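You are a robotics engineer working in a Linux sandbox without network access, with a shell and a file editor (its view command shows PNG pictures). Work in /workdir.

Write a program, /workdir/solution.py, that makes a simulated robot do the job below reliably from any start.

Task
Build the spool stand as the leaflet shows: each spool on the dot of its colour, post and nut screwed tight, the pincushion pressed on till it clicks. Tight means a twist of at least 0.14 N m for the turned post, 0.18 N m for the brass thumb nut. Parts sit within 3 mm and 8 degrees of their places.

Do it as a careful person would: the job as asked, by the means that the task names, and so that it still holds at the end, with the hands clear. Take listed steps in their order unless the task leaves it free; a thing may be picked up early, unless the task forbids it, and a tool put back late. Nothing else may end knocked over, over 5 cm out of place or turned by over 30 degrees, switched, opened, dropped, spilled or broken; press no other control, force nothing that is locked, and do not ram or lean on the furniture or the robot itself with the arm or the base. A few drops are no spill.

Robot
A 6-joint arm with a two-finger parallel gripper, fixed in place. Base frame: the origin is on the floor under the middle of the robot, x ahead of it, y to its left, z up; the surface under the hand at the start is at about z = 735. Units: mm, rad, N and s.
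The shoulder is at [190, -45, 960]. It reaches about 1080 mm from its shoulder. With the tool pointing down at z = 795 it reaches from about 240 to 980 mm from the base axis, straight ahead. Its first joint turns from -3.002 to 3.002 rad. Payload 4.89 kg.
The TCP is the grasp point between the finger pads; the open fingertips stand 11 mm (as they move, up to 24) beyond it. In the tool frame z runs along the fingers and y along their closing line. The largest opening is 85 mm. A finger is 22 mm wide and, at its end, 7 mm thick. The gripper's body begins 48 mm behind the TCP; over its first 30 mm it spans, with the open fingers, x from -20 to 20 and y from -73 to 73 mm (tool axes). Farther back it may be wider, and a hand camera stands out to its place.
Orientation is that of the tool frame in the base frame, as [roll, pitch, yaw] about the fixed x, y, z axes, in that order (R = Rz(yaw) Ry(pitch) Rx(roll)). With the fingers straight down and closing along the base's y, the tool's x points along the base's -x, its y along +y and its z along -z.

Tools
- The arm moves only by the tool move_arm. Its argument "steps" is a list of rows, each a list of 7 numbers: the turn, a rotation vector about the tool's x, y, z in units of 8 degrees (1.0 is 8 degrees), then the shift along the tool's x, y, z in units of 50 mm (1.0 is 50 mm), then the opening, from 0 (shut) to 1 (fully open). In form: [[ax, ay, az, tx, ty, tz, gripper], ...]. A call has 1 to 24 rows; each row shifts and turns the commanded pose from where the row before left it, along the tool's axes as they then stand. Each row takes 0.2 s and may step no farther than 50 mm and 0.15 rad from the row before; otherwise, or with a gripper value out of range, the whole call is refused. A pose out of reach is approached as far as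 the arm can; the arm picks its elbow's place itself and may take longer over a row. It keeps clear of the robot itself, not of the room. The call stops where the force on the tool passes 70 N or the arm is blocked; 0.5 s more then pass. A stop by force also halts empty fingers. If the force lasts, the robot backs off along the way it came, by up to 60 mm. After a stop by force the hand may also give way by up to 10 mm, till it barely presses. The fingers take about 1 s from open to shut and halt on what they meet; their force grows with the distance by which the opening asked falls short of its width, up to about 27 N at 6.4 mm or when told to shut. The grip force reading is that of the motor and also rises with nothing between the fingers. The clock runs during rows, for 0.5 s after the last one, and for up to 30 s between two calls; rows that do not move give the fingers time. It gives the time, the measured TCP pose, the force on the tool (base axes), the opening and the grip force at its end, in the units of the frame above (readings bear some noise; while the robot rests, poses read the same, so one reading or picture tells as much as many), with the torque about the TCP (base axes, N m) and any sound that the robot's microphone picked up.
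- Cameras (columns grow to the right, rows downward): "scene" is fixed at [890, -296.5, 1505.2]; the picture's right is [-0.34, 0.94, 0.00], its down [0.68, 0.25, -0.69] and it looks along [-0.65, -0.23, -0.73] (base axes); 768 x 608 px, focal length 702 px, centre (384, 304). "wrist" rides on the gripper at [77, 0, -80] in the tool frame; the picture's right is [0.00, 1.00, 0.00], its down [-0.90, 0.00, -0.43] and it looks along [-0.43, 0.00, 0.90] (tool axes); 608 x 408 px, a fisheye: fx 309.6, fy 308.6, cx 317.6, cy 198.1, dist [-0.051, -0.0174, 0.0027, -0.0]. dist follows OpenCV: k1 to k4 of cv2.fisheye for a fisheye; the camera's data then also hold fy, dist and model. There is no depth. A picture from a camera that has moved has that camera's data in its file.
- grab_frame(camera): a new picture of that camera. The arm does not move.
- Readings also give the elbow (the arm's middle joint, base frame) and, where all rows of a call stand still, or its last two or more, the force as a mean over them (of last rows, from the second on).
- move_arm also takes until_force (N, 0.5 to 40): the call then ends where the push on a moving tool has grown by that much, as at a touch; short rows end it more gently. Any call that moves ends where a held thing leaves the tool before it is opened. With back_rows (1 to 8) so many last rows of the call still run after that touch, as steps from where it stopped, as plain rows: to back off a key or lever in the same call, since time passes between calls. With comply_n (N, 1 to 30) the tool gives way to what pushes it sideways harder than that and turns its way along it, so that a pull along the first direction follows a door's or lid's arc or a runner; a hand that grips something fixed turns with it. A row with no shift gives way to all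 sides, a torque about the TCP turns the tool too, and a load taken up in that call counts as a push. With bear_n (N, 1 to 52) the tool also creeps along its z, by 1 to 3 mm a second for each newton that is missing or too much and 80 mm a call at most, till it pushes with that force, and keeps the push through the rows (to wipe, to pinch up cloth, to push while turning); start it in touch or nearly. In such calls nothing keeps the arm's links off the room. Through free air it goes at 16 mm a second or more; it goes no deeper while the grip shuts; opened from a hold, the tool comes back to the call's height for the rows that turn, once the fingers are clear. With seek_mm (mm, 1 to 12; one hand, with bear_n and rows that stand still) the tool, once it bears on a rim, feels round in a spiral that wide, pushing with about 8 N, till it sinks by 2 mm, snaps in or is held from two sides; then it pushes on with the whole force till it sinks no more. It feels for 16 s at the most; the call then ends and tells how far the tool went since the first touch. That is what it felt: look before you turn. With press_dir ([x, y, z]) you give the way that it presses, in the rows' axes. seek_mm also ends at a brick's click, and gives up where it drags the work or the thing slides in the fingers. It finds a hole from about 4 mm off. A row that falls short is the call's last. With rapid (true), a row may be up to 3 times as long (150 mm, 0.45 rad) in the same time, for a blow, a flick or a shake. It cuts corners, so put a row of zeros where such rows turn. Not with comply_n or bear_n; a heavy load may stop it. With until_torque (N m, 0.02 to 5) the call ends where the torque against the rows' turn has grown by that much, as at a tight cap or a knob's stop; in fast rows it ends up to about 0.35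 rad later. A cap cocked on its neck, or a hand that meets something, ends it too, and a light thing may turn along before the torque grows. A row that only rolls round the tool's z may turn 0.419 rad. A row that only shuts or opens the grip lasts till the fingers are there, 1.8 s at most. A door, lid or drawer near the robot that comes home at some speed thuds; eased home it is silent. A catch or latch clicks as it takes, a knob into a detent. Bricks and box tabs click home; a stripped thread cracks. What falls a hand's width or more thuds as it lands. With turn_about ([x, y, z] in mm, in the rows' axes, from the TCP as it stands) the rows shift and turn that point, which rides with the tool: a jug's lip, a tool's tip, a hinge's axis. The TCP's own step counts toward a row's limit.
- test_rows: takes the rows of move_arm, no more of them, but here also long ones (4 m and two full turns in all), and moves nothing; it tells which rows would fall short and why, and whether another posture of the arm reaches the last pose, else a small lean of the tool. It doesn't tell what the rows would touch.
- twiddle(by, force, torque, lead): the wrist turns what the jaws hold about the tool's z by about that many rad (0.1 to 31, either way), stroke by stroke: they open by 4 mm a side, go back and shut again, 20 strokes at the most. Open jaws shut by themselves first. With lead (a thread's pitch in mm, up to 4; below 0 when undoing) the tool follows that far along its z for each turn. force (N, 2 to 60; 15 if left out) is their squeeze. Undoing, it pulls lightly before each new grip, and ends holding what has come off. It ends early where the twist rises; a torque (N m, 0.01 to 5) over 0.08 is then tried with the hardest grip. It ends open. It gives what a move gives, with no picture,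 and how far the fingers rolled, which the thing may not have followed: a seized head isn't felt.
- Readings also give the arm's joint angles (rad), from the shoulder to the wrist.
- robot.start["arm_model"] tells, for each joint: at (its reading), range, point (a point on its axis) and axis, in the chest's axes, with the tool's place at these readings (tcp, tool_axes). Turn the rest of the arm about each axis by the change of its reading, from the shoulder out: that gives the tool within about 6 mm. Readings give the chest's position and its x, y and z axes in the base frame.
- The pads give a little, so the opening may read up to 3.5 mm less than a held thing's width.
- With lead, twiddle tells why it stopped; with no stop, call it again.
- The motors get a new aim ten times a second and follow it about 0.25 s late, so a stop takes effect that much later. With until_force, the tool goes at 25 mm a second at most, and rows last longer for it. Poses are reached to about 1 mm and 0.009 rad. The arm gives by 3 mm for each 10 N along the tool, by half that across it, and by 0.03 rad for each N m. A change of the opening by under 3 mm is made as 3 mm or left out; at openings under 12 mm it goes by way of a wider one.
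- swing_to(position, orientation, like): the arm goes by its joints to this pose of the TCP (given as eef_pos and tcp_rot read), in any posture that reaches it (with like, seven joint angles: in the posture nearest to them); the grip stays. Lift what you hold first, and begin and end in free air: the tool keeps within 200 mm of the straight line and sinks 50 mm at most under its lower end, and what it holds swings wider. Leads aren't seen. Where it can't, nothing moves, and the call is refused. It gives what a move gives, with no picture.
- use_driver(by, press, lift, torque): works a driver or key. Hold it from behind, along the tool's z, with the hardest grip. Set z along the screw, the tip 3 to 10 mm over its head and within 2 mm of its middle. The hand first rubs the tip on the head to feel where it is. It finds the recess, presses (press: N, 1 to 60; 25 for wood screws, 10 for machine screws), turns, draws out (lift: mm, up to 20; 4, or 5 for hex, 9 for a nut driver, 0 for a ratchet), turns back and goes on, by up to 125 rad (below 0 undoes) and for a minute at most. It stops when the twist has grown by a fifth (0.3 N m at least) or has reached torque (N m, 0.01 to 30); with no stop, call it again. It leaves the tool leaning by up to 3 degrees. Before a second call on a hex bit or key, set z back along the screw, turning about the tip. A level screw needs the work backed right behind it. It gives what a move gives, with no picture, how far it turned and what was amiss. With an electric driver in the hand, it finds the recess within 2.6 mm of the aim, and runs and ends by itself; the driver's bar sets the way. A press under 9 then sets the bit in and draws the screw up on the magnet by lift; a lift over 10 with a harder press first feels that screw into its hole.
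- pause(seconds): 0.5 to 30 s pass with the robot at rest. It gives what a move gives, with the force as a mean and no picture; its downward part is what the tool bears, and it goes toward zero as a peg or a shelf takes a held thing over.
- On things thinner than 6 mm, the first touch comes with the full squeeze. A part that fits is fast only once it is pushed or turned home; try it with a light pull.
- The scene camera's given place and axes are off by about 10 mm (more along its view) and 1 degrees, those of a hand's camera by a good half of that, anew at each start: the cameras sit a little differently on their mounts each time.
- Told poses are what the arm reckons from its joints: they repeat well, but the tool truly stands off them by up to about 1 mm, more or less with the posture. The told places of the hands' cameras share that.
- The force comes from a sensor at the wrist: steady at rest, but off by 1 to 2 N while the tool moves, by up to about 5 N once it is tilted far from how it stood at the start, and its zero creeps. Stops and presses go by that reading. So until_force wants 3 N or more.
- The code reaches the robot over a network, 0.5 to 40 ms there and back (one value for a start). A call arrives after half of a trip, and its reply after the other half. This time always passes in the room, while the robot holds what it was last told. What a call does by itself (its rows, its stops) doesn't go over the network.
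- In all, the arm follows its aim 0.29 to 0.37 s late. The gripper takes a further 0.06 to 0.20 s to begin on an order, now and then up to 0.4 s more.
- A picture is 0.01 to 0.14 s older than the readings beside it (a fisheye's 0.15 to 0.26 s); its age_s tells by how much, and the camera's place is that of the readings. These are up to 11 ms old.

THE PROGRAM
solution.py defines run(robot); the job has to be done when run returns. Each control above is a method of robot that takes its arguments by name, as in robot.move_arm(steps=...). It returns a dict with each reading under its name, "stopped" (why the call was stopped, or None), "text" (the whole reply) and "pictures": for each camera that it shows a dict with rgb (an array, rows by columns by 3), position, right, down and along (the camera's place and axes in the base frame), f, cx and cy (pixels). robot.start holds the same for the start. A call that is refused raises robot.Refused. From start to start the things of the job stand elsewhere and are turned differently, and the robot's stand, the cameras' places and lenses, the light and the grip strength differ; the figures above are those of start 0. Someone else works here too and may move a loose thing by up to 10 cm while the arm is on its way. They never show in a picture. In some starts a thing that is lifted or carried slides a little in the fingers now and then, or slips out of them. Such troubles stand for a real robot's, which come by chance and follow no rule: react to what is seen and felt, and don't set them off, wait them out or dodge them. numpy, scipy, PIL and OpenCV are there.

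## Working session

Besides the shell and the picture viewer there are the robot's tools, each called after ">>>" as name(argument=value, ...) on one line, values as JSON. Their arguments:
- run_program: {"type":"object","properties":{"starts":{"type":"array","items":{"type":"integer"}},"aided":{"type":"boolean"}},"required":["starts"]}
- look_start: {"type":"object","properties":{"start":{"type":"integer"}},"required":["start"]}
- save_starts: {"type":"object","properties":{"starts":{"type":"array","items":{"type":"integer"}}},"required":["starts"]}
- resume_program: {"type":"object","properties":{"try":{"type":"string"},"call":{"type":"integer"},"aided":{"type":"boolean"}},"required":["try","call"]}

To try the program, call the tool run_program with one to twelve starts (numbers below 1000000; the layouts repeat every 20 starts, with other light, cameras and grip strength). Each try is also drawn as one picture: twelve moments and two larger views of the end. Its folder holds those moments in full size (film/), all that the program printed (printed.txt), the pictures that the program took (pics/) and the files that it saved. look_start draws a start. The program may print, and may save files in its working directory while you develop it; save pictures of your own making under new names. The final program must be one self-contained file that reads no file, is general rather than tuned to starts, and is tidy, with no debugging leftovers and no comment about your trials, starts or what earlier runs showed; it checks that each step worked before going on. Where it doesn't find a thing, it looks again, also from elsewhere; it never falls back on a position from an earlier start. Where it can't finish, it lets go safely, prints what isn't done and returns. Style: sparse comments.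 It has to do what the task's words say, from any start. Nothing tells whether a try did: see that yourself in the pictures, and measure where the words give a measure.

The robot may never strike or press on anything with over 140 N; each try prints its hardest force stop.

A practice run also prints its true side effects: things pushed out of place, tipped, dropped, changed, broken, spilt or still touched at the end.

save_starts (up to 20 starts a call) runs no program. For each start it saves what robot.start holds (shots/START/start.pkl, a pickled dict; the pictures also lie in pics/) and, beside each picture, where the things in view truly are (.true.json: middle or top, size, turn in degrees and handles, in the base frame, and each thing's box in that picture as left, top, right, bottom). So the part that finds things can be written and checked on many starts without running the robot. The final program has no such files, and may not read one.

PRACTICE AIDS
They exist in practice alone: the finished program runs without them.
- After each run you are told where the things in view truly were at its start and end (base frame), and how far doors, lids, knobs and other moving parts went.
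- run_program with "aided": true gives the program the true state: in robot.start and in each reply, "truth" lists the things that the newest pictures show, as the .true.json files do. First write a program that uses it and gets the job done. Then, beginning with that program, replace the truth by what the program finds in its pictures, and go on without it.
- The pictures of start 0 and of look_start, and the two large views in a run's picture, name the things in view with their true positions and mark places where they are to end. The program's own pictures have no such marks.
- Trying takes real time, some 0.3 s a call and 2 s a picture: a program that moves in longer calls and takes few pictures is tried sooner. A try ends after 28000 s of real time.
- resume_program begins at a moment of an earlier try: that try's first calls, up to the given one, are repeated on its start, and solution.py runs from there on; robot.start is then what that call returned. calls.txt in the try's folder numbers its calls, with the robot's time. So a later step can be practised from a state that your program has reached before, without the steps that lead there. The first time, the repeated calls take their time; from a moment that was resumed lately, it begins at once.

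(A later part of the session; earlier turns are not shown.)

>>> resume_program(try="020_start4", call=361, aided=true)

```text
start 4: the program ran to its end; ended at 655 s after 37 calls; force stops 0; side effects: spoolstand nut is still touched; picture: runs/022_start4/film.png
truly, at the start (base frame, mm): red wooden spool middle [567.0, -501.0, 755.0], turned 42.0 degrees; orange wooden spool middle [591.0, -292.0, 755.0], turned -164.0 degrees; yellow wooden spool middle [650.0, -462.0, 755.0], turned 165.0 degrees; green wooden spool middle [629.0, -528.0, 755.0], turned -8.0 degrees; blue wooden spool middle [424.0, -369.0, 755.0], turned -112.0 degrees; purple wooden spool middle [380.0, -659.0, 755.0], turned 73.0 degrees; upper tier middle [150.0, -396.0, 747.0], turned -88.0 degrees; wound steel bobbin middle [438.0, -638.0, 741.0], turned -67.0 degrees; wound steel bobbin middle [651.0, -382.0, 741.0], turned 122.0 degrees; wound steel bobbin middle [576.0, -434.0, 741.0], turned -165.0 degrees; wound steel bobbin middle [547.0, -352.0, 741.0], turned -99.0 degrees; china thimble middle [191.0, -559.0, 747.0], turned 151.0 degrees; turned post middle [346.0, -302.0, 750.0], turned 28.0 degrees; brass thumb nut middle [284.0, -508.0, 749.0], turned -37.0 degrees; pincushion top middle [265.0, -324.0, 754.0], turned -92.0 degrees; grooved post middle [35.0, -470.0, 806.0], turned 180.0 degrees
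truly, at the end (base frame, mm): red wooden spool middle [401.0, -425.0, 779.0], turned 35.0 degrees; orange wooden spool middle [352.0, -451.0, 779.0], turned -75.0 degrees; yellow wooden spool middle [351.0, -505.0, 779.0], turned -141.0 degrees; green wooden spool middle [397.0, -534.0, 779.0], turned 74.0 degrees; blue wooden spool middle [445.0, -508.0, 779.0], turned -168.0 degrees; purple wooden spool middle [446.0, -453.0, 779.0], turned 167.0 degrees; upper tier middle [398.0, -480.0, 857.0], turned -37.0 degrees; wound steel bobbin middle [438.0, -638.0, 741.0], turned -67.0 degrees; wound steel bobbin middle [651.0, -382.0, 741.0], turned 122.0 degrees; wound steel bobbin middle [576.0, -434.0, 741.0], turned -165.0 degrees; wound steel bobbin middle [547.0, -352.0, 741.0], turned -99.0 degrees; china thimble middle [191.0, -559.0, 747.0], turned 151.0 degrees; turned post middle [399.0, -479.0, 820.0], turned 16.0 degrees; brass thumb nut middle [401.0, -481.0, 913.0], turned 107.0 degrees; pincushion top middle [265.0, -324.0, 754.0], turned -92.0 degrees; stand foot middle [399.0, -479.0, 763.0], turned 179.0 degrees
seek (0, 0) touch [397.5, -474.3, 914.6]
[590s p1]    stop: stopped in row 2: it sank and bears again, or is held from two sides; the commanded pose is now the measured one [396.5, -473.1, 910.6]
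  -> [396.5, -473.1, 910.6] [-3.141, 0.778, 1.848] 9s
[('brass thu', [400.0, -485.0, 899.0], 0), ('stand foo', [400.0, -485.0, 763.0], 0)]
seek (2.5, 1) touch [399.6, -476.7, 915.0]
  -> [400.1, -476.6, 915.0] [-3.136, 0.787, 1.826] 17s
[('brass thu', [403.0, -489.0, 903.0], 0), ('stand foo', [400.0, -483.0, 763.0], 0)]
seek (-2, -2.5) touch [393.9, -472.9, 915.0]
[629s p5]    stop: stopped in row 2: it sank and bears again, or is held from two sides; the commanded pose is now the measured one [396.6, -471.3, 910.4]
  -> [396.6, -471.3, 910.4] [3.14, 0.784, 1.827] 8s
[('brass thu', [400.0, -483.0, 899.0], 0), ('stand foo', [400.0, -483.0, 763.0], 0)]
seek (-3, 1) touch [396.5, -471.7, 914.9]
[643s p7]    stop: stopped in row 2: it sank and bears again, or is held from two sides; the commanded pose is now the measured one [396.1, -469.4, 910.4]
  -> [396.1, -469.4, 910.4] [-3.138, 0.78, 1.846] 10s
[('brass thu', [399.0, -481.0, 899.0], 0), ('stand foo', [399.0, -481.0, 763.0], 0)]
cpu 3
```

```bash
cd /workdir && cat mk.sh && wc -l src/*.py dev/*.py && cat src/a_head.py src/b_view.py src/c_foot.py
```

```text
#!/bin/bash
cd /workdir; python3 - "$@" <<'P'
import glob,sys
s="\n\n".join(open(f).read().strip("\n")+"\n" for f in sorted(glob.glob('src/[a-y]_*.py')))
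if 'debug' in sys.argv: s+=open('dev/z_debug.py').read()
open('solution.py','w').write(s);compile(s,'solution.py','exec');print(len(s.split('\n')),'lines')
P
    55 src/a_head.py
   161 src/b_view.py
    75 src/c_foot.py
   235 src/d_shape.py
   105 src/e_find.py
   103 src/f_arm.py
    62 src/g_ground.py
   116 src/h_stand.py
   198 src/i_room.py
   448 src/j_job.py
    68 dev/base.py
    41 dev/cal.py
    32 dev/collect.py
    34 dev/data.py
    27 dev/lg.py
    22 dev/meas.py
    15 dev/mont.py
    14 dev/t_cal.py
    16 dev/t_close.py
    37 dev/t_col.py
     6 dev/t_foot.py
    14 dev/t_ground.py
    12 dev/t_miss.py
    25 dev/t_pins.py
    20 dev/t_plan.py
    44 dev/t_prof.py
    12 dev/t_search.py
    14 dev/t_side.py
    17 dev/t_tier.py
    30 dev/t_true.py
    31 dev/vis0.py
    64 dev/z_debug.py
    19 dev/z_resume.py
  2172 total
"""Builds the spool stand: post, spools, upper tier, nut, bobbins, thimble, pincushion.

Lengths are in mm and angles in rad. A hand pose is (x, y, z, yaw, tilt, roll).
"""
import copy
from functools import lru_cache

import cv2
import numpy as np
from scipy import ndimage
from scipy.optimize import least_squares

PI = np.pi
UP = np.array([0.0, 0.0, 1.0])
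NOMINAL_TABLE = 735.0


class Trouble(Exception):
    """A step went wrong in a way that calls for another attempt."""


class Lost(Exception):
    """The job cannot go on."""


def turn(vector):
    return cv2.Rodrigues(np.asarray(vector, float))[0]


def turn_between(a, b):
    """Rotation vector, in the axes of a, that takes a to b."""
    return cv2.Rodrigues(a.T @ b)[0].ravel()


def hand_axes(yaw, tilt, roll=0.0):
    """A positive tilt leans the hand toward the yaw's direction, with the camera on top."""
    return turn([0, 0, yaw]) @ turn([roll, 0, 0]) @ turn([0, tilt, 0]) @ np.diag([-1.0, 1.0, -1.0])


def heading(angle):
    angle = np.asarray(angle, float)
    return np.stack([np.cos(angle), np.sin(angle), 0 * angle], -1)


def wrap(angle, period=2 * PI):
    return (angle + period / 2) % period - period / 2


def norm(v):
    return np.linalg.norm(v, axis=-1)


def unit(v):
    return v / (norm(v)[..., None] + 1e-9)


# ---------------------------------------------------------------- the hand's shape

def fingertip(opening):
    """How far the fingertips stand beyond the TCP."""
    return float(np.interp(opening, [0, 35, 48, 65, 85], [24, 23.5, 21.5, 18, 11]))


def finger_links(opening):
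    """Each link of one finger: half its width and its corners in the tool's y and z."""
    y, z = opening / 2, fingertip(opening)
    return [(11, [(y, z), (y + 7, z), (y + 14, z - 8), (y + 14, z - 38), (y, z - 38)]),
            (14, [(y, z - 37), (y + 12, z - 34), (y + 31, z - 46), (y + 24, z - 57), (y, z - 50)]),
            (14, [(y + 31, z - 46), (66, -70), (54, -78), (y + 21, z - 55)]),
            (20, [(y + 14, z - 42), (22, -80), (6, -80), (y, z - 42)])]


def finger_points(opening, spacing):
    """Points on the surface of each link of both fingers, in tool axes."""
    clouds = []
    for half, corners in finger_links(opening):
        rim = np.concatenate([np.linspace(a, b, int(norm(np.subtract(a, b)) / spacing) + 1, False)
                              for a, b in zip(corners, corners[1:] + corners[:1])])
        cloud = np.concatenate([np.c_[np.full(len(rim), x), rim] for x in (-half, 0, half)])
        clouds += [cloud, cloud * [1, -1, 1]]
    return clouds


@lru_cache
def hand_balls(opening):
    """Balls (x, y, z, radius) in tool axes that cover the fingers, gripper and camera."""
    fingers = np.concatenate(finger_points(opening, 6))
    return np.r_[np.c_[fingers, np.zeros(len(fingers))],
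                 [(0, -20, -68, 20), (0, 20, -68, 20), (0, 0, -115, 40), (0, 0, -150, 40),
                  (0, 0, -195, 45), (0, 0, -240, 45), (80, 0, -86, 30), (45, 0, -115, 30)]]


# ---------------------------------------------------------------- pictures

# Each material's tint lies near a line, given relative to the table's tint: ends and spread.
MATERIALS = {
    "red": ((0.65, -0.08), (1.0, 0.05), 0.16), "orange": ((0.5, -0.42), (0.66, -0.72), 0.11),
    "yellow": ((0.15, -0.65), (0.22, -1.25), 0.14), "green": ((-0.2, -0.5), (-0.45, -0.65), 0.18),
    "blue": ((-0.12, 0.36), (-0.45, 0.68), 0.13), "purple": ((0.33, 0.27), (0.36, 0.72), 0.14),
    "wood": ((0.2, -0.04), (0.36, -0.28), 0.08), "brass": ((0.14, -0.45), (0.3, -1.4), 0.15),
    "china": ((-0.38, 0.12), (-0.75, 0.22), 0.12), "cloth": ((0.5, -0.12), (1.05, 0.28), 0.17),
    "steel": ((-0.03, 0.14), (-0.2, 0.33), 0.09), "pale": ((0.03, -0.03), (-0.16, 0.16), 0.09)}


def chroma(rgb):
    """Log ratios red/green and blue/green; a colour cast only shifts them."""
    log = np.log(np.asarray(rgb, np.float32) + 6)
    return np.stack([log[..., 0] - log[..., 1], log[..., 2] - log[..., 1]], -1)


def pick(image, uv):
    """Bilinear samples of an image at pixel positions of any shape."""
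    flat = np.asarray(uv, np.float32).reshape(-1, 2)
    grid = np.resize(flat, (len(flat) // 1024 + 1, 1024, 2))
    out = cv2.remap(image, grid, None, cv2.INTER_LINEAR, borderMode=cv2.BORDER_REPLICATE)
    return out.reshape(-1, *image.shape[2:])[:len(flat)].reshape(uv.shape[:-1] + image.shape[2:])


class View:
    """A picture and the geometry between it and the room."""

    def __init__(self, picture, mount=np.zeros(6)):
        self.rgb = self.raw = cv2.GaussianBlur(picture["rgb"].astype(np.float32), (0, 0), 0.7)
        self.focal = np.array([picture["f"], picture.get("fy", picture["f"])])
        self.middle = np.array([picture["cx"], picture["cy"]])
        self.lens = picture["dist"] if picture.get("model") == "fisheye" else None
        u, _, v = np.linalg.svd(np.array([picture[k] for k in ("right", "down", "along")]).T)
        self.told = np.array(picture["position"], float), u @ v
        self.clear = np.pad(np.ones(np.subtract(self.rgb.shape[:2], 4), np.float32), 2)
        self.remount(mount)

    def remount(self, mount):
        place, axes = self.told
        self.place, self.axes = place + axes @ mount[:3], axes @ turn(mount[3:])

    def bend(self, angle):
        k, a2 = self.lens, angle * angle
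        return 1 + a2 * (k[0] + a2 * (k[1] + a2 * k[2]))

    def pixel(self, points):
        q = (points - self.place) @ self.axes
        if self.lens is None:
            return self.middle + self.focal * q[..., :2] / np.maximum(q[..., 2:], 1)
        off = np.hypot(q[..., 0], q[..., 1]) + 1e-9
        angle = np.minimum(np.arctan2(off, q[..., 2]), 1.5)
        return self.middle + self.focal * q[..., :2] * (angle * self.bend(angle) / off)[..., None]

    def mask_hand(self, hand, opening, grow):
        """Marks what the fingers and the rim of the lens cover."""
        self.hand, self.opening = hand, opening
        covered = np.zeros(self.clear.shape, np.uint8)
        for cloud in finger_points(opening, 10):
            outline = cv2.convexHull(self.pixel(hand[0] + cloud @ hand[1].T).astype(np.int32))
            cv2.fillConvexPoly(covered, outline, 1)
        covered = cv2.dilate(covered, np.ones((2 * grow + 1,) * 2, np.uint8))
        rows, columns = np.indices(covered.shape)
        covered[np.hypot(columns - self.middle[0], rows - self.middle[1]) > 0.93 * self.focal[0]] = 1
        self.clear = np.pad(1 - covered[2:-2, 2:-2], 2).astype(np.float32)

    def unmasked(self):
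        view = copy.copy(self)
        view.clear = np.ones_like(self.clear)
        return view

    def shows(self, uv):
        return pick(self.clear, uv) > 0.99

    def balance(self, table):
        """Takes the table's tint as neutral and stresses colour, which shadows leave alone."""
        self.tint = chroma(self.raw) - np.float32(table)
        even = self.raw * np.exp(-np.float32([table[0], 0, table[1]]))
        grey = even.mean(-1, keepdims=True)
        self.rgb = grey + 2.2 * (even - grey)
        self.maps = {}

    def grain(self, blur=0):
        """Edge direction at each pixel as a double-angle vector, of length 1 on a clear edge."""
        if ("grain", blur) not in self.maps:
            light = norm(self.rgb)[..., None] + 40
            dx, dy = (cv2.Sobel(self.rgb, -1, *d) / (8 * light) for d in ((1, 0), (0, 1)))
            xx, yy, xy = (dx * dx).sum(-1), (dy * dy).sum(-1), (dx * dy).sum(-1)
            field = np.stack([xx - yy, 2 * xy], -1) / (xx + yy + 0.04 ** 2)[..., None]
            self.maps["grain", blur] = cv2.GaussianBlur(field, (0, 0), 0.6 + blur)
        return self.maps["grain", blur]

    def likeness(self, material, scale):
        """How much each pixel looks like the material, from 0 to 1, at scale pixels a mm."""
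        key = 4 * int(3 * scale) + 5 if material == "hole" else material.split()[0]
        if key not in self.maps:
            if material == "hole":
                light = self.raw.max(-1) + 10
                disc = cv2.getStructuringElement(cv2.MORPH_ELLIPSE, (key, key))
                like = 2.6 - 2.8 * light / cv2.morphologyEx(light, cv2.MORPH_CLOSE, disc)
            else:
                first, last, spread = MATERIALS[key]
                line, offset = np.subtract(last, first), self.tint - first
                offset -= np.clip(offset @ line / (line @ line), 0, 1)[..., None] * line
                like = np.exp(-0.5 * (offset * offset).sum(-1) / spread ** 2)
            self.maps[key] = np.clip(like, 0, 1).astype(np.float32)
        return self.maps[key]

    def edges(self, points, tangents, reach):
        """The strongest edge across each piece of outline: pixels, normals and contrasts."""
        uv = self.pixel(points)
        normal = unit(self.pixel(points + 0.1 * tangents) - uv)[:, ::-1] * [1, -1]
        steps = np.arange(-reach - 1, reach + 1.1, 0.5)
        strip = pick(self.rgb, uv[:, None] + steps[:, None] * normal[:, None])
        slope = norm(strip[:, 2:] - strip[:, :-2])
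        bias = 1 - 0.4 * (steps[2:-2] / reach) ** 2
        peak, each = (slope[:, 1:-1] * bias).argmax(1) + 1, np.arange(len(uv))
        before, top, after = (slope[each, peak + i] for i in (-1, 0, 1))
        fine = np.clip(0.5 * (after - before) / np.maximum(2 * top - before - after, 1e-3), -1, 1)
        found = uv + (steps[peak + 1] + 0.5 * fine)[:, None] * normal
        crest = (top >= before) & (top >= after) & self.shows(found)
        return found, normal, crest * top / (norm(strip[each, peak + 1]) + 40)


# ---------------------------------------------------------------- the foot

FOOT_TOP, FOOT_RADIUS, DOT_RING, DOT_RADIUS = 23.7, 78.0, 55.0, 20.0
DOTS = {"red": (0.60, 0.20), "orange": (0.25, -0.35), "yellow": (-0.12, -0.65),
        "green": (-0.60, -0.43), "blue": (-0.48, 0.56), "purple": (0.12, 0.60)}


def spot_foot(view, near, span):
    """Best match for the ring of coloured dots: (score, x, y, direction of the red dot)."""
    cell = 4.0
    xs = np.arange(-span, span + 1, cell)
    floor = np.stack(np.meshgrid(near[0] + xs, near[1] + xs, NOMINAL_TABLE + FOOT_TOP,
                                 indexing="ij"), -1)[:, :, 0]
    uv = view.pixel(floor)
    tint = chroma(pick(view.raw, uv)) * view.shows(uv)[..., None]
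    reach = np.arange(-18, 19) * cell
    patch = np.stack(np.meshgrid(reach, reach, 0.0, indexing="ij"), -1)[:, :, 0]
    disc = (norm(patch) < 72).astype(np.float32)
    spread = (cv2.filter2D(tint * tint, -1, disc)
              - cv2.filter2D(tint, -1, disc) ** 2 / disc.sum()).sum(-1)
    best = (0.0, 0.0, 0.0, 0.0)
    for red in np.arange(24) * PI / 12:
        model = np.zeros(disc.shape + (2,), np.float32)
        for k, colour in enumerate(DOTS.values()):
            model[norm(patch - DOT_RING * heading(red + k * PI / 3)) < DOT_RADIUS] = colour
        model = (model - model[disc > 0].mean(0)) * disc[..., None]
        match = sum(cv2.filter2D(tint[..., i], -1, model[..., i]) for i in range(2))
        match /= np.sqrt((spread + 0.02 * disc.sum()) * (model ** 2).sum())
        at = np.unravel_index(match.argmax(), match.shape)
        best = max(best, (float(match[at]), *floor[at][:2], red))
    return best


def dot_outlines(foot):
    around = np.arange(40) * PI / 20
    dots = foot[:3] + DOT_RING * heading(foot[3] + np.arange(6) * PI / 3)
    points = (dots[:, None] + DOT_RADIUS * heading(around)).reshape(-1, 3)
    return points, np.tile(heading(around + PI / 2), (6, 1))


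def calibrate(views, foot):
    """Fits the camera's mount and the foot (x, y, z, direction of red) to the dots' outlines."""
    state = np.r_[foot, np.zeros(6)]
    for reach in (12, 10, 8, 5, 3, 2):
        seen = []
        for view in views:
            view.remount(state[4:])
            seen.append(view.edges(*dot_outlines(state), reach))

        def misfit(trial):
            points, errors = dot_outlines(trial)[0], []
            for view, (found, normal, contrast) in zip(views, seen):
                view.remount(trial[4:])
                errors.append(((view.pixel(points) - found) * normal).sum(1) * (contrast > 0.02))
            prior = np.r_[trial[2] - foot[2], trial[4:7], 600 * trial[7:]] * 0.02
            return np.concatenate(errors + [prior])

        fit = least_squares(misfit, state, loss="cauchy", f_scale=reach / 6, x_scale="jac")
        state = fit.x
    errors = np.abs(fit.fun[:-7])
    return state[:4], state[4:], np.mean((errors > 0) & (errors < 0.6))


def table_tint(views, foot):
    rings = np.concatenate([r * heading(np.arange(60) * PI / 30) for r in (100, 120, 140, 160)])
    samples = []
    for view in views:
        uv = view.pixel(foot[:3] - FOOT_TOP * UP + rings)
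        samples.append(pick(view.raw, uv[view.shows(uv)]))
    samples = np.concatenate(samples)
    light = samples.max(1)
    usable = (light > np.percentile(light, 5)) & (light <= max(245, np.percentile(light, 15)))
    return np.median(chroma(samples[usable]), 0)
```

```bash
cd /workdir && cat src/d_shape.py src/e_find.py
```

```text
# ---------------------------------------------------------------- the parts

def across(axis):
    first = unit(np.cross(axis, [0.31, 0.83, 0.46]))
    return first, np.cross(axis, first)


class Shape:
    """A turned part. Its profile runs from the underside's middle round to the top's middle,
    as (radius, height, material of the band that starts there)."""

    def __init__(self, name, main, profile):
        self.name = name
        self.corners = np.array([p[:2] for p in profile], float)
        self.materials = [p[2] for p in profile[:-1]]
        self.bands = np.diff(self.corners, axis=0)
        self.normals = unit(self.bands[:, ::-1] * [1, -1])
        self.radius, self.height = self.corners.max(0)
        self.size = np.hypot(self.radius, self.height / 2)
        self.main = main
        bent = (self.normals[1:] * self.normals[:-1]).sum(1) < 0.75
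        self.creased = [False] + [b or self.materials[i] != self.materials[i + 1]
                                  for i, b in enumerate(bent)]

    def girth(self, height):
        return np.interp(height, self.corners[:, 1] + 1e-6 * np.arange(len(self.corners)),
                         self.corners[:, 0], 0, 0)


def spool_shape(colour):
    return Shape(colour + " spool", colour, [
        (0, 0, "hole"), (3.4, 0, "pale"), (14.5, 0, "pale"), (14.5, 3, colour),
        (14.5, 37, "pale"), (14.5, 39.7, "pale"), (3.4, 39.7, "hole"), (0, 39.7)])


SPOOLS = [spool_shape(colour) for colour in DOTS]
POST = Shape("post", "wood", [
    (0, 0, "hole"), (4, 0, "wood"), (15.2, 0, "wood"), (15.2, 10.5, "wood"), (12, 15.5, "wood"),
    (12, 33.5, "wood"), (14.3, 41, "wood"), (14.3, 77, "wood"), (15.2, 79, "wood"),
    (15.2, 85.3, "wood"), (3.8, 85.3, "steel"), (3.8, 120.6, "steel"), (0, 120.6)])
NUT = Shape("nut", "brass", [
    (0, 0, "hole"), (4, 0, "brass"), (11.3, 0, "brass"), (11.3, 11.5, "brass"),
    (13.5, 15.5, "brass"), (13.5, 35.5, "brass"), (3.7, 35.5, "brass pin"),
    (3.7, 42, "brass pin"), (1.5, 46, "brass pin"), (0, 46)])
TIER = Shape("upper tier", "wood", [
    (0, 0, "wood"), (55, 0, "wood"), (55, 7.5, "wood"), (12, 7.5, "wood"), (12, 23.8, "wood"),
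    (4.2, 23.8, "hole"), (0, 23.8)])
BOBBIN = Shape("bobbin", "steel", [
    (0, 0, "hole"), (3, 0, "steel"), (10.3, 0, "steel"), (10.3, 11.8, "steel"),
    (3, 11.8, "hole"), (0, 11.8)])
THIMBLE = Shape("thimble", "china", [
    (0, 0, "china"), (9, 0, "china"), (9, 3, "china"), (7.6, 19.5, "china"), (5.8, 23.4, "china"),
    (0, 23.4)])
CUSHION = Shape("pincushion", "cloth", [
    (0, 0, "wood"), (23, 0, "wood"), (23, 14.5, "cloth"), (24.2, 24, "cloth"), (19.5, 33, "cloth"),
    (10, 38.3, "cloth"), (0, 39.3)])


@lru_cache
def cylinder(radius, height):
    return Shape("cylinder", "wood", [
        (0, 0, "wood"), (radius, 0, "wood"), (radius, height, "wood"), (0, height)])


class Body:
    """A shape at a place: base is the middle of its underside."""

    def __init__(self, shape, base, axis=UP):
        self.shape, self.base, self.axis = shape, np.array(base, float), np.array(axis, float)

    def at(self, height):
        return self.base + height * self.axis

    @property
    def middle(self):
        return self.at(self.shape.height / 2)

    @property
    def lying(self):
        return self.axis[2] < 0.5

    def within(self, place, axes):
        """This body in the given frame's coordinates."""
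        return Body(self.shape, (self.base - place) @ axes, self.axis @ axes)

    def carried(self, place, axes):
        return Body(self.shape, place + axes @ self.base, axes @ self.axis)

    def balls(self):
        """Balls of no size on the body's rims."""
        angle = np.arange(12)[:, None] * PI / 6
        out = np.c_[np.cos(angle), np.sin(angle)] @ across(self.axis)
        points = np.concatenate([self.at(h) + r * out for r, h in self.shape.corners[1:-1]])
        return np.c_[points, np.zeros(len(points))]

    def moved(self, shift=0.0, axes=np.eye(3)):
        """This body shifted, and turned about its middle."""
        axis = axes @ self.axis
        return Body(self.shape, self.middle + shift - axis * self.shape.height / 2, axis)

    def polar(self, points):
        offset = points - self.base
        height = offset @ self.axis
        return np.sqrt(np.maximum((offset * offset).sum(-1) - height ** 2, 0)), height

    def distance(self, points):
        """From points to the body's surface, below zero inside it."""
        radius, height = self.polar(points)
        q = np.stack([radius, height], -1)[..., None, :] - self.shape.corners[:-1]
        bands = self.shape.bands
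        share = np.clip((q * bands).sum(-1) / (bands * bands).sum(-1), 0, 1)
        gap = norm(q - share[..., None] * bands).min(-1)
        return np.where(radius < self.shape.girth(height), -gap, gap)

    def hides(self, points, eye):
        """Which of the points lie behind this body as seen from the eye."""
        sight = unit(eye - points)
        nearest = ((self.middle - points) * sight).sum(-1)
        steps = np.maximum(nearest[:, None] + np.linspace(-1, 1, 28) * self.shape.size, 1.5)
        radius, height = self.polar(points[:, None] + steps[..., None] * sight[:, None])
        return ((radius < self.shape.girth(height) - 0.3) & (height > 0.3)
                & (height < self.shape.height - 0.3)).any(1)

    def outline(self, eye, spacing):
        """Points and tangents of the edges that an eye would see."""
        shape, axis = self.shape, self.axis
        first, second = across(axis)
        points, tangents = [], []
        for i in range(1, len(shape.bands)):
            radius, height = shape.corners[i]
            count = int(2 * PI * max(radius, 7) / spacing)
            angle = np.arange(count)[:, None] * 2 * PI / count
            out = np.cos(angle) * first + np.sin(angle) * second
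            ring = self.at(height) + radius * out
            sight = unit(eye - ring)
            facing = np.array([((r * out + h * axis) * sight).sum(1)
                               for r, h in shape.normals[i - 1:i + 1]])
            hollow = shape.normals[i - 1] @ shape.bands[i] > 1e-6
            if hollow:
                keep = (facing.min(0) > 0.1) & shape.creased[i]
            else:
                keep = (facing.max(0) > 0) & ((facing.min(0) < 0) | shape.creased[i])
            points.append(ring[keep])
            tangents.append(np.cross(axis, out)[keep])
        eye_radius, eye_height = self.polar(eye)
        toward = unit(eye - self.at(eye_height))
        for corner, band, (r, h) in zip(shape.corners, shape.bands, shape.normals):
            cosine = (corner[0] * r - (eye_height - corner[1]) * h) / (eye_radius * r + 1e-9)
            if r > 0.1 and abs(cosine) < 0.8:
                count = max(round(norm(band) / spacing), 1)
                along = corner + (np.arange(count)[:, None] + 0.5) / count * band
                for sine in np.sqrt(1 - cosine ** 2) * np.array([1, -1]):
                    out = cosine * toward + sine * np.cross(axis, toward)
                    points.append(self.base + along @ [out, axis])
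                    tangents.append(np.tile(unit(band @ [out, axis]), (count, 1)))
        points, tangents = np.concatenate(points), np.concatenate(tangents)
        keep = ~self.hides(points, eye)
        return points[keep], tangents[keep]

    def surface(self, eye, spacing):
        """Points that an eye would see, by material."""
        shape, axis = self.shape, self.axis
        first, second = across(axis)
        patches = {}
        for corner, band, (r, h), material in zip(shape.corners, shape.bands, shape.normals,
                                                  shape.materials):
            if norm(band) < 4 and material != "hole":
                continue
            count = max(int(norm(band) * (2 * corner[0] + band[0]) * PI / spacing ** 2), 10)
            share = 0.15 + 0.7 * (np.arange(count)[:, None] + 0.5) / count
            radius, height = (corner + share * band).T
            angle = np.arange(count)[:, None] * 2.4
            out = np.cos(angle) * first + np.sin(angle) * second
            points = self.at(height[:, None]) + radius[:, None] * out * (material != "hole" or 0.5)
            points = points[((r * out + h * axis) * unit(eye - points)).sum(1) > 0.3]
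            patches.setdefault(material, []).append(points[~self.hides(points, eye)])
        return {material: np.concatenate(points) for material, points in patches.items()}


def edge_key(view, points, tangents):
    """What View.grain reads where an edge runs along these tangents."""
    x, y = unit(view.pixel(points + 0.1 * tangents) - view.pixel(points)).T
    return np.stack([y * y - x * x, -2 * x * y], -1)


def unhidden(points, view, body, others):
    keep = np.ones(len(points), bool)
    sight = unit(view.place - body.middle)
    for other in others:
        offset = other.middle - body.middle
        reach = body.shape.size + other.shape.size
        if other is not body and norm(offset - max(offset @ sight, 0) * sight) < reach:
            keep &= ~other.hides(points, view.place)
    return keep


def settle(outline, views, shifts, turns, centre, reaches, stiffness=0.05):
    """Slides and turns an outline onto the pictures' edges. Returns the shift and the turn."""
    shift, axes = np.zeros(3), np.eye(3)
    for reach in reaches:
        rates, errors, weights = [], [], []
        for view in views:
            points, tangents = outline(view, shift, axes)
            if len(points) < 3:
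                continue
            uv = view.pixel(points)
            found, normal, contrast = view.edges(points, tangents, reach)
            aligned = (pick(view.grain(), found) * edge_key(view, points, tangents)).sum(1)
            motions = list(shifts) + [np.cross(t, points - centre - shift) / 30 for t in turns]
            rates.append(np.stack([((view.pixel(points + 0.1 * m) - uv) * normal).sum(1) * 10
                                   for m in motions], -1))
            errors.append(((found - uv) * normal).sum(1))
            weights.append(np.clip(contrast / 0.12, 0, 1) * np.clip(aligned, 0, 1))
        if not rates:
            break
        rates, errors, weights = map(np.concatenate, (rates, errors, weights))
        step = np.zeros(rates.shape[1])
        for scale in reach * np.array([1, 0.5, 0.3, 0.25]):
            weighted = rates.T * weights / (1 + ((errors - rates @ step) / scale) ** 2) ** 2
            step = np.linalg.solve(weighted @ rates + stiffness * np.eye(len(step)),
                                   weighted @ errors)
        shift = shift + step[:len(shifts)] @ np.reshape(shifts, (-1, 3))
        axes = turn(step[len(shifts):] @ np.reshape(turns, (-1, 3)) / 30) @ axes
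    return shift, axes


def refine(body, views, shifts, turns=(), others=(), reaches=(3, 2, 1.5)):
    def outline(view, shift, axes):
        points, tangents = body.moved(shift, axes).outline(view.place, 1.5)
        keep = unhidden(points, view, body, others)
        return points[keep], tangents[keep]

    return body.moved(*settle(outline, views, shifts, turns, body.middle, reaches))


# ---------------------------------------------------------------- finding parts

FLAT = np.eye(3)[:2]


def agreement(body, views, shifts, others=(), blur=0.0):
    """How well the pictures bear out the body at each shift, by edges and by colours: 0 to 1."""
    sums = {}

    def add(key, values, shown):
        total, count = sums.get(key, (0, 0))
        sums[key] = total + (values * shown).sum(1), count + shown.sum(1)

    spacing = max(body.shape.size / 7, 2.5)
    for view in views:
        scale = view.focal[0] / norm(view.place - body.middle)
        points, tangents = body.outline(view.place, spacing)
        keep = unhidden(points, view, body, others)
        uv = view.pixel(points[keep] + shifts[:, None])
        grain = pick(view.grain(min(int(blur * scale), 4)), uv)
        add("edge", (grain * edge_key(view, points[keep], tangents[keep])).sum(-1), view.shows(uv))
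        for material, points in body.surface(view.place, 1.6 * spacing).items():
            uv = view.pixel(points[unhidden(points, view, body, others)] + shifts[:, None])
            add(material, pick(view.likeness(material, scale), uv), view.shows(uv))
    total, count = sums.pop("edge")
    score = np.clip(total / (count + 10), 0.01, 1)
    for material, (total, count) in sums.items():
        like = (total + 1) / (count + 2)
        score = score * np.minimum(like / 0.6, 1) ** (0.3 if material == "steel" else 0.7)
    return score


def lattice(directions, span, step):
    ticks = np.arange(-round(span / step), round(span / step) + 1) * step
    return np.stack(np.meshgrid(*[ticks] * len(directions)), -1).reshape(-1, len(directions)) @ directions


def locate(body, views, span, shifts=FLAT, spin=None, angle=0.0, others=()):
    """The best fit near the body, within span along the shifts and angle about spin: (score, body)."""
    step = max(span / 7, 1.0)
    while True:
        tried = []
        swing = 1.3 * step / body.shape.size
        for turned in lattice(np.eye(1), angle, swing)[:, 0] if angle else [0.0]:
            trial = body.moved(axes=turn(spin * turned)) if angle else body
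            offsets = lattice(shifts, span, step)
            scores = agreement(trial, views, offsets, others, 0.4 * step)
            tried.append((scores.max(), trial.moved(offsets[scores.argmax()])))
        body = max(tried, key=lambda t: t[0])[1]
        if step < 1.6:
            break
        span, angle, step = 1.3 * step, angle and swing, step / 2.2
    body = refine(body, views, shifts, [spin] if angle else [], others)
    return agreement(body, views, np.zeros((1, 3)), others)[0], body


def best_views(views, point, count):
    good = [v for v in views if v.shows(v.pixel(point + lattice(FLAT, 8, 8))).all()]
    return sorted(good, key=lambda v: norm(v.place - point))[:count]


def leads(views, material, height, size, centre, span, count):
    """Places where the pictures agree on a patch of the material of about this size."""
    cell = min(size / 1.5, 4.0)
    side = 2 * round(span / cell) + 1
    places = (np.array([*centre[:2], height]) + lattice(FLAT, span, cell)).reshape(side, side, 3)
    total, weight = 0, 0.3
    for view in views:
        uv = view.pixel(places)
        share = view.shows(uv) * ((view.place[2] - height) / norm(places - view.place)) ** 3
        like = view.likeness(material, view.focal[0] / (view.place[2] - height))
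        total, weight = total + share * pick(like, uv), weight + share
    mean = total / weight
    blob = (ndimage.gaussian_filter(mean, 0.6 * size / cell)
            - ndimage.gaussian_filter(mean, 1.5 * size / cell))
    peaks = (blob == ndimage.maximum_filter(blob, int(2 * size / cell) + 5)) & (blob > 0.015)
    return places[peaks][np.argsort(-blob[peaks])][:count]


def resting(shape, place, level, direction=None):
    """The shape standing at a place, or lying there with its top toward the direction."""
    if direction is None:
        return Body(shape, [*place[:2], level])
    axis = heading(direction)
    return Body(shape, [*place[:2], level + shape.radius] - axis * shape.height / 2, axis)


def search(shape, lying, views, level, centre, span, others=(), count=8):
    """All fits of the shape on a level surface, best first."""
    height = shape.radius if lying else shape.height * (0.3 if shape is TIER else 0.5)
    count *= 3 if shape is BOBBIN else 1
    places = [(place, 10 + 0.45 * shape.size) for place in
              leads(views, shape.main, level + height, shape.radius, centre, span, count)]
    if "hole" in shape.materials[-1] and not lying:
        places += [(place, 5) for place in
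                   leads(views, "hole", level + shape.height, 3, centre, span, 3 * count)]
    fits = []
    for place, slack in places:
        seen = best_views(views, place, 4)
        if seen and all(body.distance(place) > 0 for body in [*others, *(f[1] for f in fits if f[0] > 0.4)]):
            start = resting(shape, place, level, 0.0 if lying else None)
            fits.append(locate(start, seen, slack, FLAT, UP, PI * lying, others))
    return sorted(fits, key=lambda fit: -fit[0])
```

```bash
cd /workdir && cat src/f_arm.py src/g_ground.py src/h_stand.py
```

```text
# ---------------------------------------------------------------- the arm

def pose_of(place, yaw, tilt=0.0, roll=0.0):
    return np.array([*place, yaw, tilt, roll], float)


def raised(pose, height):
    return pose + [0, 0, height, 0, 0, 0]


class Arm:
    """Moves the hand between poses and knows which poses the joints allow."""

    def __init__(self, robot):
        self.robot, self.reading = robot, robot.start
        self.opening = 85.0
        model = robot.start["arm_model"]
        chest, origin = np.array(robot.start["chest axes"]).T, robot.start["chest position"]
        self.used = [i for i, (low, high) in enumerate(model["range"]) if high > low]
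        self.rest, self.limits = (np.array(model[k])[self.used] for k in ("at", "range"))
        self.pivots = np.array(model["point"])[self.used] @ chest.T + origin
        self.shafts = np.array(model["axis"])[self.used] @ chest.T
        self.tool = chest @ model["tcp"] + origin, chest @ np.array(model["tool_axes"]).T
        self.sync()

    def measured(self):
        roll, pitch, yaw = self.reading["tcp_rot"]
        axes = turn([0, 0, yaw]) @ turn([0, pitch, 0]) @ turn([roll, 0, 0])
        return np.array(self.reading["eef_pos"], float), axes

    def sync(self, frame=None):
        self.place, self.axes = frame or self.measured()
        joints, axes = self.reading["joint angles"], self.axes
        about = joints[0] - joints[-1]
        yaw = about + wrap(np.arctan2(-axes[0, 1], axes[1, 1]) - about)
        self.pose = pose_of(self.place, yaw, np.arctan2(axes[2, 0], -axes[2, 2]),
                            np.arcsin(axes[2, 1]))

    def chain(self, joints):
        axes, shift, pivots, shafts = np.eye(3), np.zeros(3), [], []
        for pivot, shaft, angle in zip(self.pivots, self.shafts, joints - self.rest):
            pivots.append(axes @ pivot + shift)
            shafts.append(axes @ shaft)
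            step = turn(shaft * angle)
            shift, axes = shift + axes @ (pivot - step @ pivot), axes @ step
        return axes @ self.tool[0] + shift, axes @ self.tool[1], np.array(pivots), np.array(shafts)

    def posture(self, pose):
        """Where the joints lie at this pose, or None if it is out of reach."""
        now, then = pose[:2] - self.pivots[0, :2], self.tool[0][:2] - self.pivots[0, :2]
        joints = self.rest.copy()
        joints[0] += wrap(np.arctan2(now[1], now[0]) - np.arctan2(then[1], then[0]))
        joints[-1] = joints[0] - pose[3]
        if abs(joints[-1]) > 3.8:
            return None
        goal = hand_axes(*pose[3:])
        for _ in range(25):
            place, axes, pivots, shafts = self.chain(joints)
            error = np.r_[pose[:3] - place, 200 * axes @ turn_between(axes, goal)]
            if error @ error < 4:
                spare = np.minimum(joints - self.limits[:, 0], self.limits[:, 1] - joints)
                return pivots if spare.min() > 0.05 and spare[2] > 0.25 else None
            jacobian = np.c_[np.cross(shafts, place - pivots), 200 * shafts].T
            step = np.linalg.solve(jacobian.T @ jacobian + 25 * np.eye(6), jacobian.T @ error)
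            joints += step * min(1, 0.5 / np.abs(step).max())
        return None

    def rows(self, goal, step):
        start, rows = self.pose, []
        swing = norm((goal - start)[3:])
        count = int(max(norm(goal[:3] - start[:3]) / step, swing / 0.13)) + 1
        for i in range(1, count + 1):
            pose = start + (goal - start) * i / count
            axes = hand_axes(*pose[3:])
            rows.append([*turn_between(self.axes, axes) / np.radians(8),
                         *(pose[:3] - self.place) @ self.axes / 50, self.opening / 85])
            self.place, self.axes, self.pose = pose[:3], axes, pose
        return [[float(v) for v in row] for row in rows]

    def move(self, *goals, step=40.0, **guards):
        """Go through the poses. Returns why the arm stopped short, or None."""
        rows = [row for goal in goals for row in self.rows(np.asarray(goal, float), step)]
        for i in range(0, len(rows), 24):
            self.reading = self.robot.move_arm(steps=rows[i:i + 24], **guards)
            short = "out of reach" in self.reading["text"] and "out of reach"
            if self.reading["stopped"] or short:
                self.sync()
                return self.reading["stopped"] or short
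        return None

    def grip(self, opening):
        self.opening = float(np.clip(opening, 0, 85))
        self.reading = self.robot.move_arm(steps=[[0.0] * 6 + [self.opening / 85]])
        return self.width

    def wait(self, seconds=0.5):
        self.reading = self.robot.pause(seconds=seconds)

    @property
    def width(self):
        return self.reading["gripper_width"]


# ---------------------------------------------------------------- the table

def signed_distance(mask):
    return ndimage.distance_transform_edt(~mask) - ndimage.distance_transform_edt(mask)


class Ground:
    """The table from above: where it is bare and where other things stand on it.

    Pale things are leaflets, which rise from their edge by SLOPE up to PEAK. Anything else
    counts as at least BLOCK high.
    """
    CELL, SPAN = 5.0, 600.0
    SLOPE, PEAK, BLOCK = 1.8, 275.0, 145.0

    def __init__(self, views, centre, level, bodies):
        self.level, side = level, 2 * round(self.SPAN / self.CELL) + 1
        places = np.array([*centre[:2], level]) + lattice(FLAT, self.SPAN, self.CELL)
        self.places = places = places.reshape(side, side, 3)
        votes, pale, weight = 0, 0, 0.01
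        for view in views:
            uv = view.pixel(places)
            share = view.shows(uv) * ((view.place[2] - level) / norm(places - view.place)) ** 3
            white = view.likeness("steel", 1) + view.likeness("pale", 1) > 0.4
            plain = (norm(view.tint - [0.02, -0.04]) < 0.15) | white & (view.raw.max(-1) > 222)
            plain &= cv2.GaussianBlur(norm(view.grain()), (0, 0), 2.5) < 0.3
            for body in bodies:
                near = norm(places - body.middle) < body.shape.size + 3 * body.shape.height
                share[near] *= ~body.hides(places[near], view.place)
            votes, weight = votes + share * pick(plain.astype(np.float32), uv), weight + share
            pale = pale + share * pick(white.astype(np.float32), uv)
        bare = votes / weight > 0.45
        for body in bodies:
            bare |= body.distance(places + body.shape.radius * UP * body.lying) < 14
        labels, _ = ndimage.label(signed_distance(bare) < -3)
        bare = signed_distance(labels == labels[side // 2, side // 2]) <= 3
        top = cv2.fillConvexPoly(np.zeros(bare.shape, np.uint8),
                                 cv2.convexHull(np.argwhere(bare.T).astype(np.int32)), 1) > 0
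        labels, _ = ndimage.label(signed_distance(signed_distance(top & ~bare) < -4) <= 4)
        taken = (labels > 0) & (np.bincount(labels.ravel()) * self.CELL ** 2 > 5000)[labels]
        # Past the table's edge there is air, except behind something that stands at that edge.
        inward = ndimage.distance_transform_edt(signed_distance(top) > -6, return_indices=True)[1]
        taken = (taken | taken[inward[0], inward[1]]) & ~bare
        blocks = taken & (ndimage.gaussian_filter(taken * (pale / weight - 0.3), 8) < 0)
        self.to_blocks = (signed_distance(blocks) * self.CELL).astype(np.float32)
        self.to_things = (signed_distance(taken) * self.CELL).astype(np.float32)
        self.to_rim = (-signed_distance(top & ~taken) * self.CELL).astype(np.float32)

    def cells(self, points):
        return (points[..., :2] - self.places[0, 0, :2]) / self.CELL

    def room(self, points):
        """How far the points are from the nearest place that is not bare table."""
        return pick(self.to_rim, self.cells(points))

    def distance(self, points):
        cells, up = self.cells(points), points[..., 2] - self.level
        side = pick(self.to_things, cells)
        slant = (up - 20 + self.SLOPE * side) / np.hypot(1, self.SLOPE)
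        return np.minimum(np.maximum(np.maximum(side, slant), up - self.PEAK),
                          np.maximum(pick(self.to_blocks, cells), up - self.BLOCK))

# ---------------------------------------------------------------- the stand

TIER_RING, TIER_SEAT, FIFTH = 41.75, 85.5, 2 * PI / 5


def pin_direction(base, views, about, span, pins=range(5), others=()):
    """Where the tier's first pin points, by the lack of blue in brass: (contrast, direction)."""
    angles = about + np.linspace(-span, span, 2 * int(span / 0.004) + 1)
    feet = base + TIER_RING * heading(angles[:, None] + FIFTH * np.array(pins))
    points = (feet[:, :, None] + np.linspace(10, 20, 6)[:, None] * UP).reshape(len(angles), -1, 3)
    total, count = 0, 2
    for view in views:
        scale, yellow = view.focal[0] / norm(view.place - base), -view.tint[..., 1]
        ridge = (cv2.GaussianBlur(yellow, (0, 0), 0.6 * scale)
                 - cv2.GaussianBlur(yellow, (0, 0), 3 * scale))
        uv = view.pixel(points)
        shown = view.shows(uv)
        for other in others:
            for row in (0, -1):
                shown &= ~other.hides(points[row], view.place)
        total, count = total + (pick(ridge, uv) * shown).sum(1), count + shown.sum(1)
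    contrast = total / count
    return contrast.max(), angles[contrast.argmax()]


class Slot:
    """A part's place on a pin. Heights count from the foot's top: of the pin's tip, and of the
    part's underside where it first rests and where it ends."""

    def __init__(self, shape, ring, angle, tip, seat, rest=None):
        self.shape, self.ring, self.angle = shape, ring, angle
        self.tip, self.seat, self.rest = tip, seat, rest or seat
        self.upper = seat > TIER_SEAT
        self.height, self.done = None, False

    @property
    def filled(self):
        return self.height is not None


class Stand:
    """The foot and what has been built on it; twist is the tier's turn from the red dot."""

    def __init__(self, foot):
        self.centre, self.red, self.twist = np.array(foot[:3]), foot[3], 0.0
        self.tier = Slot(TIER, 0, 0, 120.8, TIER_SEAT)
        self.slots = [
            Slot(POST, 0, 0, 10.8, 0, rest=5.3),
            *(Slot(shape, DOT_RING, k * PI / 3, 32.3, 0.2) for k, shape in enumerate(SPOOLS)),
            self.tier,
            Slot(NUT, 0, 0, 120.8, 109.3, rest=117),
            *(Slot(BOBBIN if k < 4 else THIMBLE, TIER_RING, k * FIFTH, 110.5, 93.3)
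              for k in range(5)),
            Slot(CUSHION, 0, 0, 155.3, 145.3, rest=146.3)]

    def direction(self, slot):
        return self.red + slot.angle + self.twist * slot.upper

    def point(self, slot, height):
        return self.centre + slot.ring * heading(self.direction(slot)) + height * UP

    def body(self, slot):
        return Body(slot.shape, self.point(slot, slot.height))

    def bodies(self):
        foot = Body(cylinder(FOOT_RADIUS, FOOT_TOP), self.centre - FOOT_TOP * UP)
        return [foot] + [self.body(slot) for slot in self.slots if slot.filled]

    def bare_pins(self):
        return [Body(cylinder(4, slot.tip - slot.seat), self.point(slot, slot.seat))
                for slot in self.slots
                if not slot.filled and (slot.ring or slot.shape is POST)
                and (self.tier.filled or not slot.upper)]

    def landmarks(self, view, others):
        """The edges of the uppermost level that this picture can show."""
        if self.tier.filled:
            points, tangents = self.body(self.tier).outline(view.place, 1.5)
        else:
            points, tangents = dot_outlines(np.r_[self.centre, self.red])
        keep = view.shows(view.pixel(points))
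        for body in [*self.bodies(), *others]:
            keep &= ~body.hides(points, view.place)
        return points[keep], tangents[keep]

    def sight(self, view, others=()):
        """Corrects the stand's place by a picture. False if it is not where it was."""
        points, tangents = self.landmarks(view, others)
        if len(points) < 40:
            return True

        def outline(_, shift, axes):
            return self.centre + shift + (points - self.centre) @ axes.T, tangents @ axes.T

        shift, axes = settle(outline, [view], np.eye(3), [] if self.tier.filled else [UP],
                             self.centre, (9, 6, 4, 3, 2, 1.5))
        points, tangents = outline(view, shift, axes)
        self.match = (pick(view.grain(), view.pixel(points))
                      * edge_key(view, points, tangents)).sum(1).mean()
        if self.match < 0.3 or abs(shift[2]) > 4:
            return False
        self.centre, self.red = self.centre + shift, self.red + np.arctan2(axes[1, 0], axes[0, 0])
        if self.tier.filled:
            self.sight_pins(view, 0.06, others)
        return True

    def sight_pins(self, view, span, others=()):
        pins = [round(slot.angle / FIFTH) for slot in self.slots
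                if slot.ring == TIER_RING and not slot.filled]
        if pins:
            contrast, direction = pin_direction(self.point(self.tier, TIER_SEAT), [view],
                                                self.red + self.twist, span, pins,
                                                [*self.bodies(), *others])
            if contrast > 0.2:
                self.twist = direction - self.red
```

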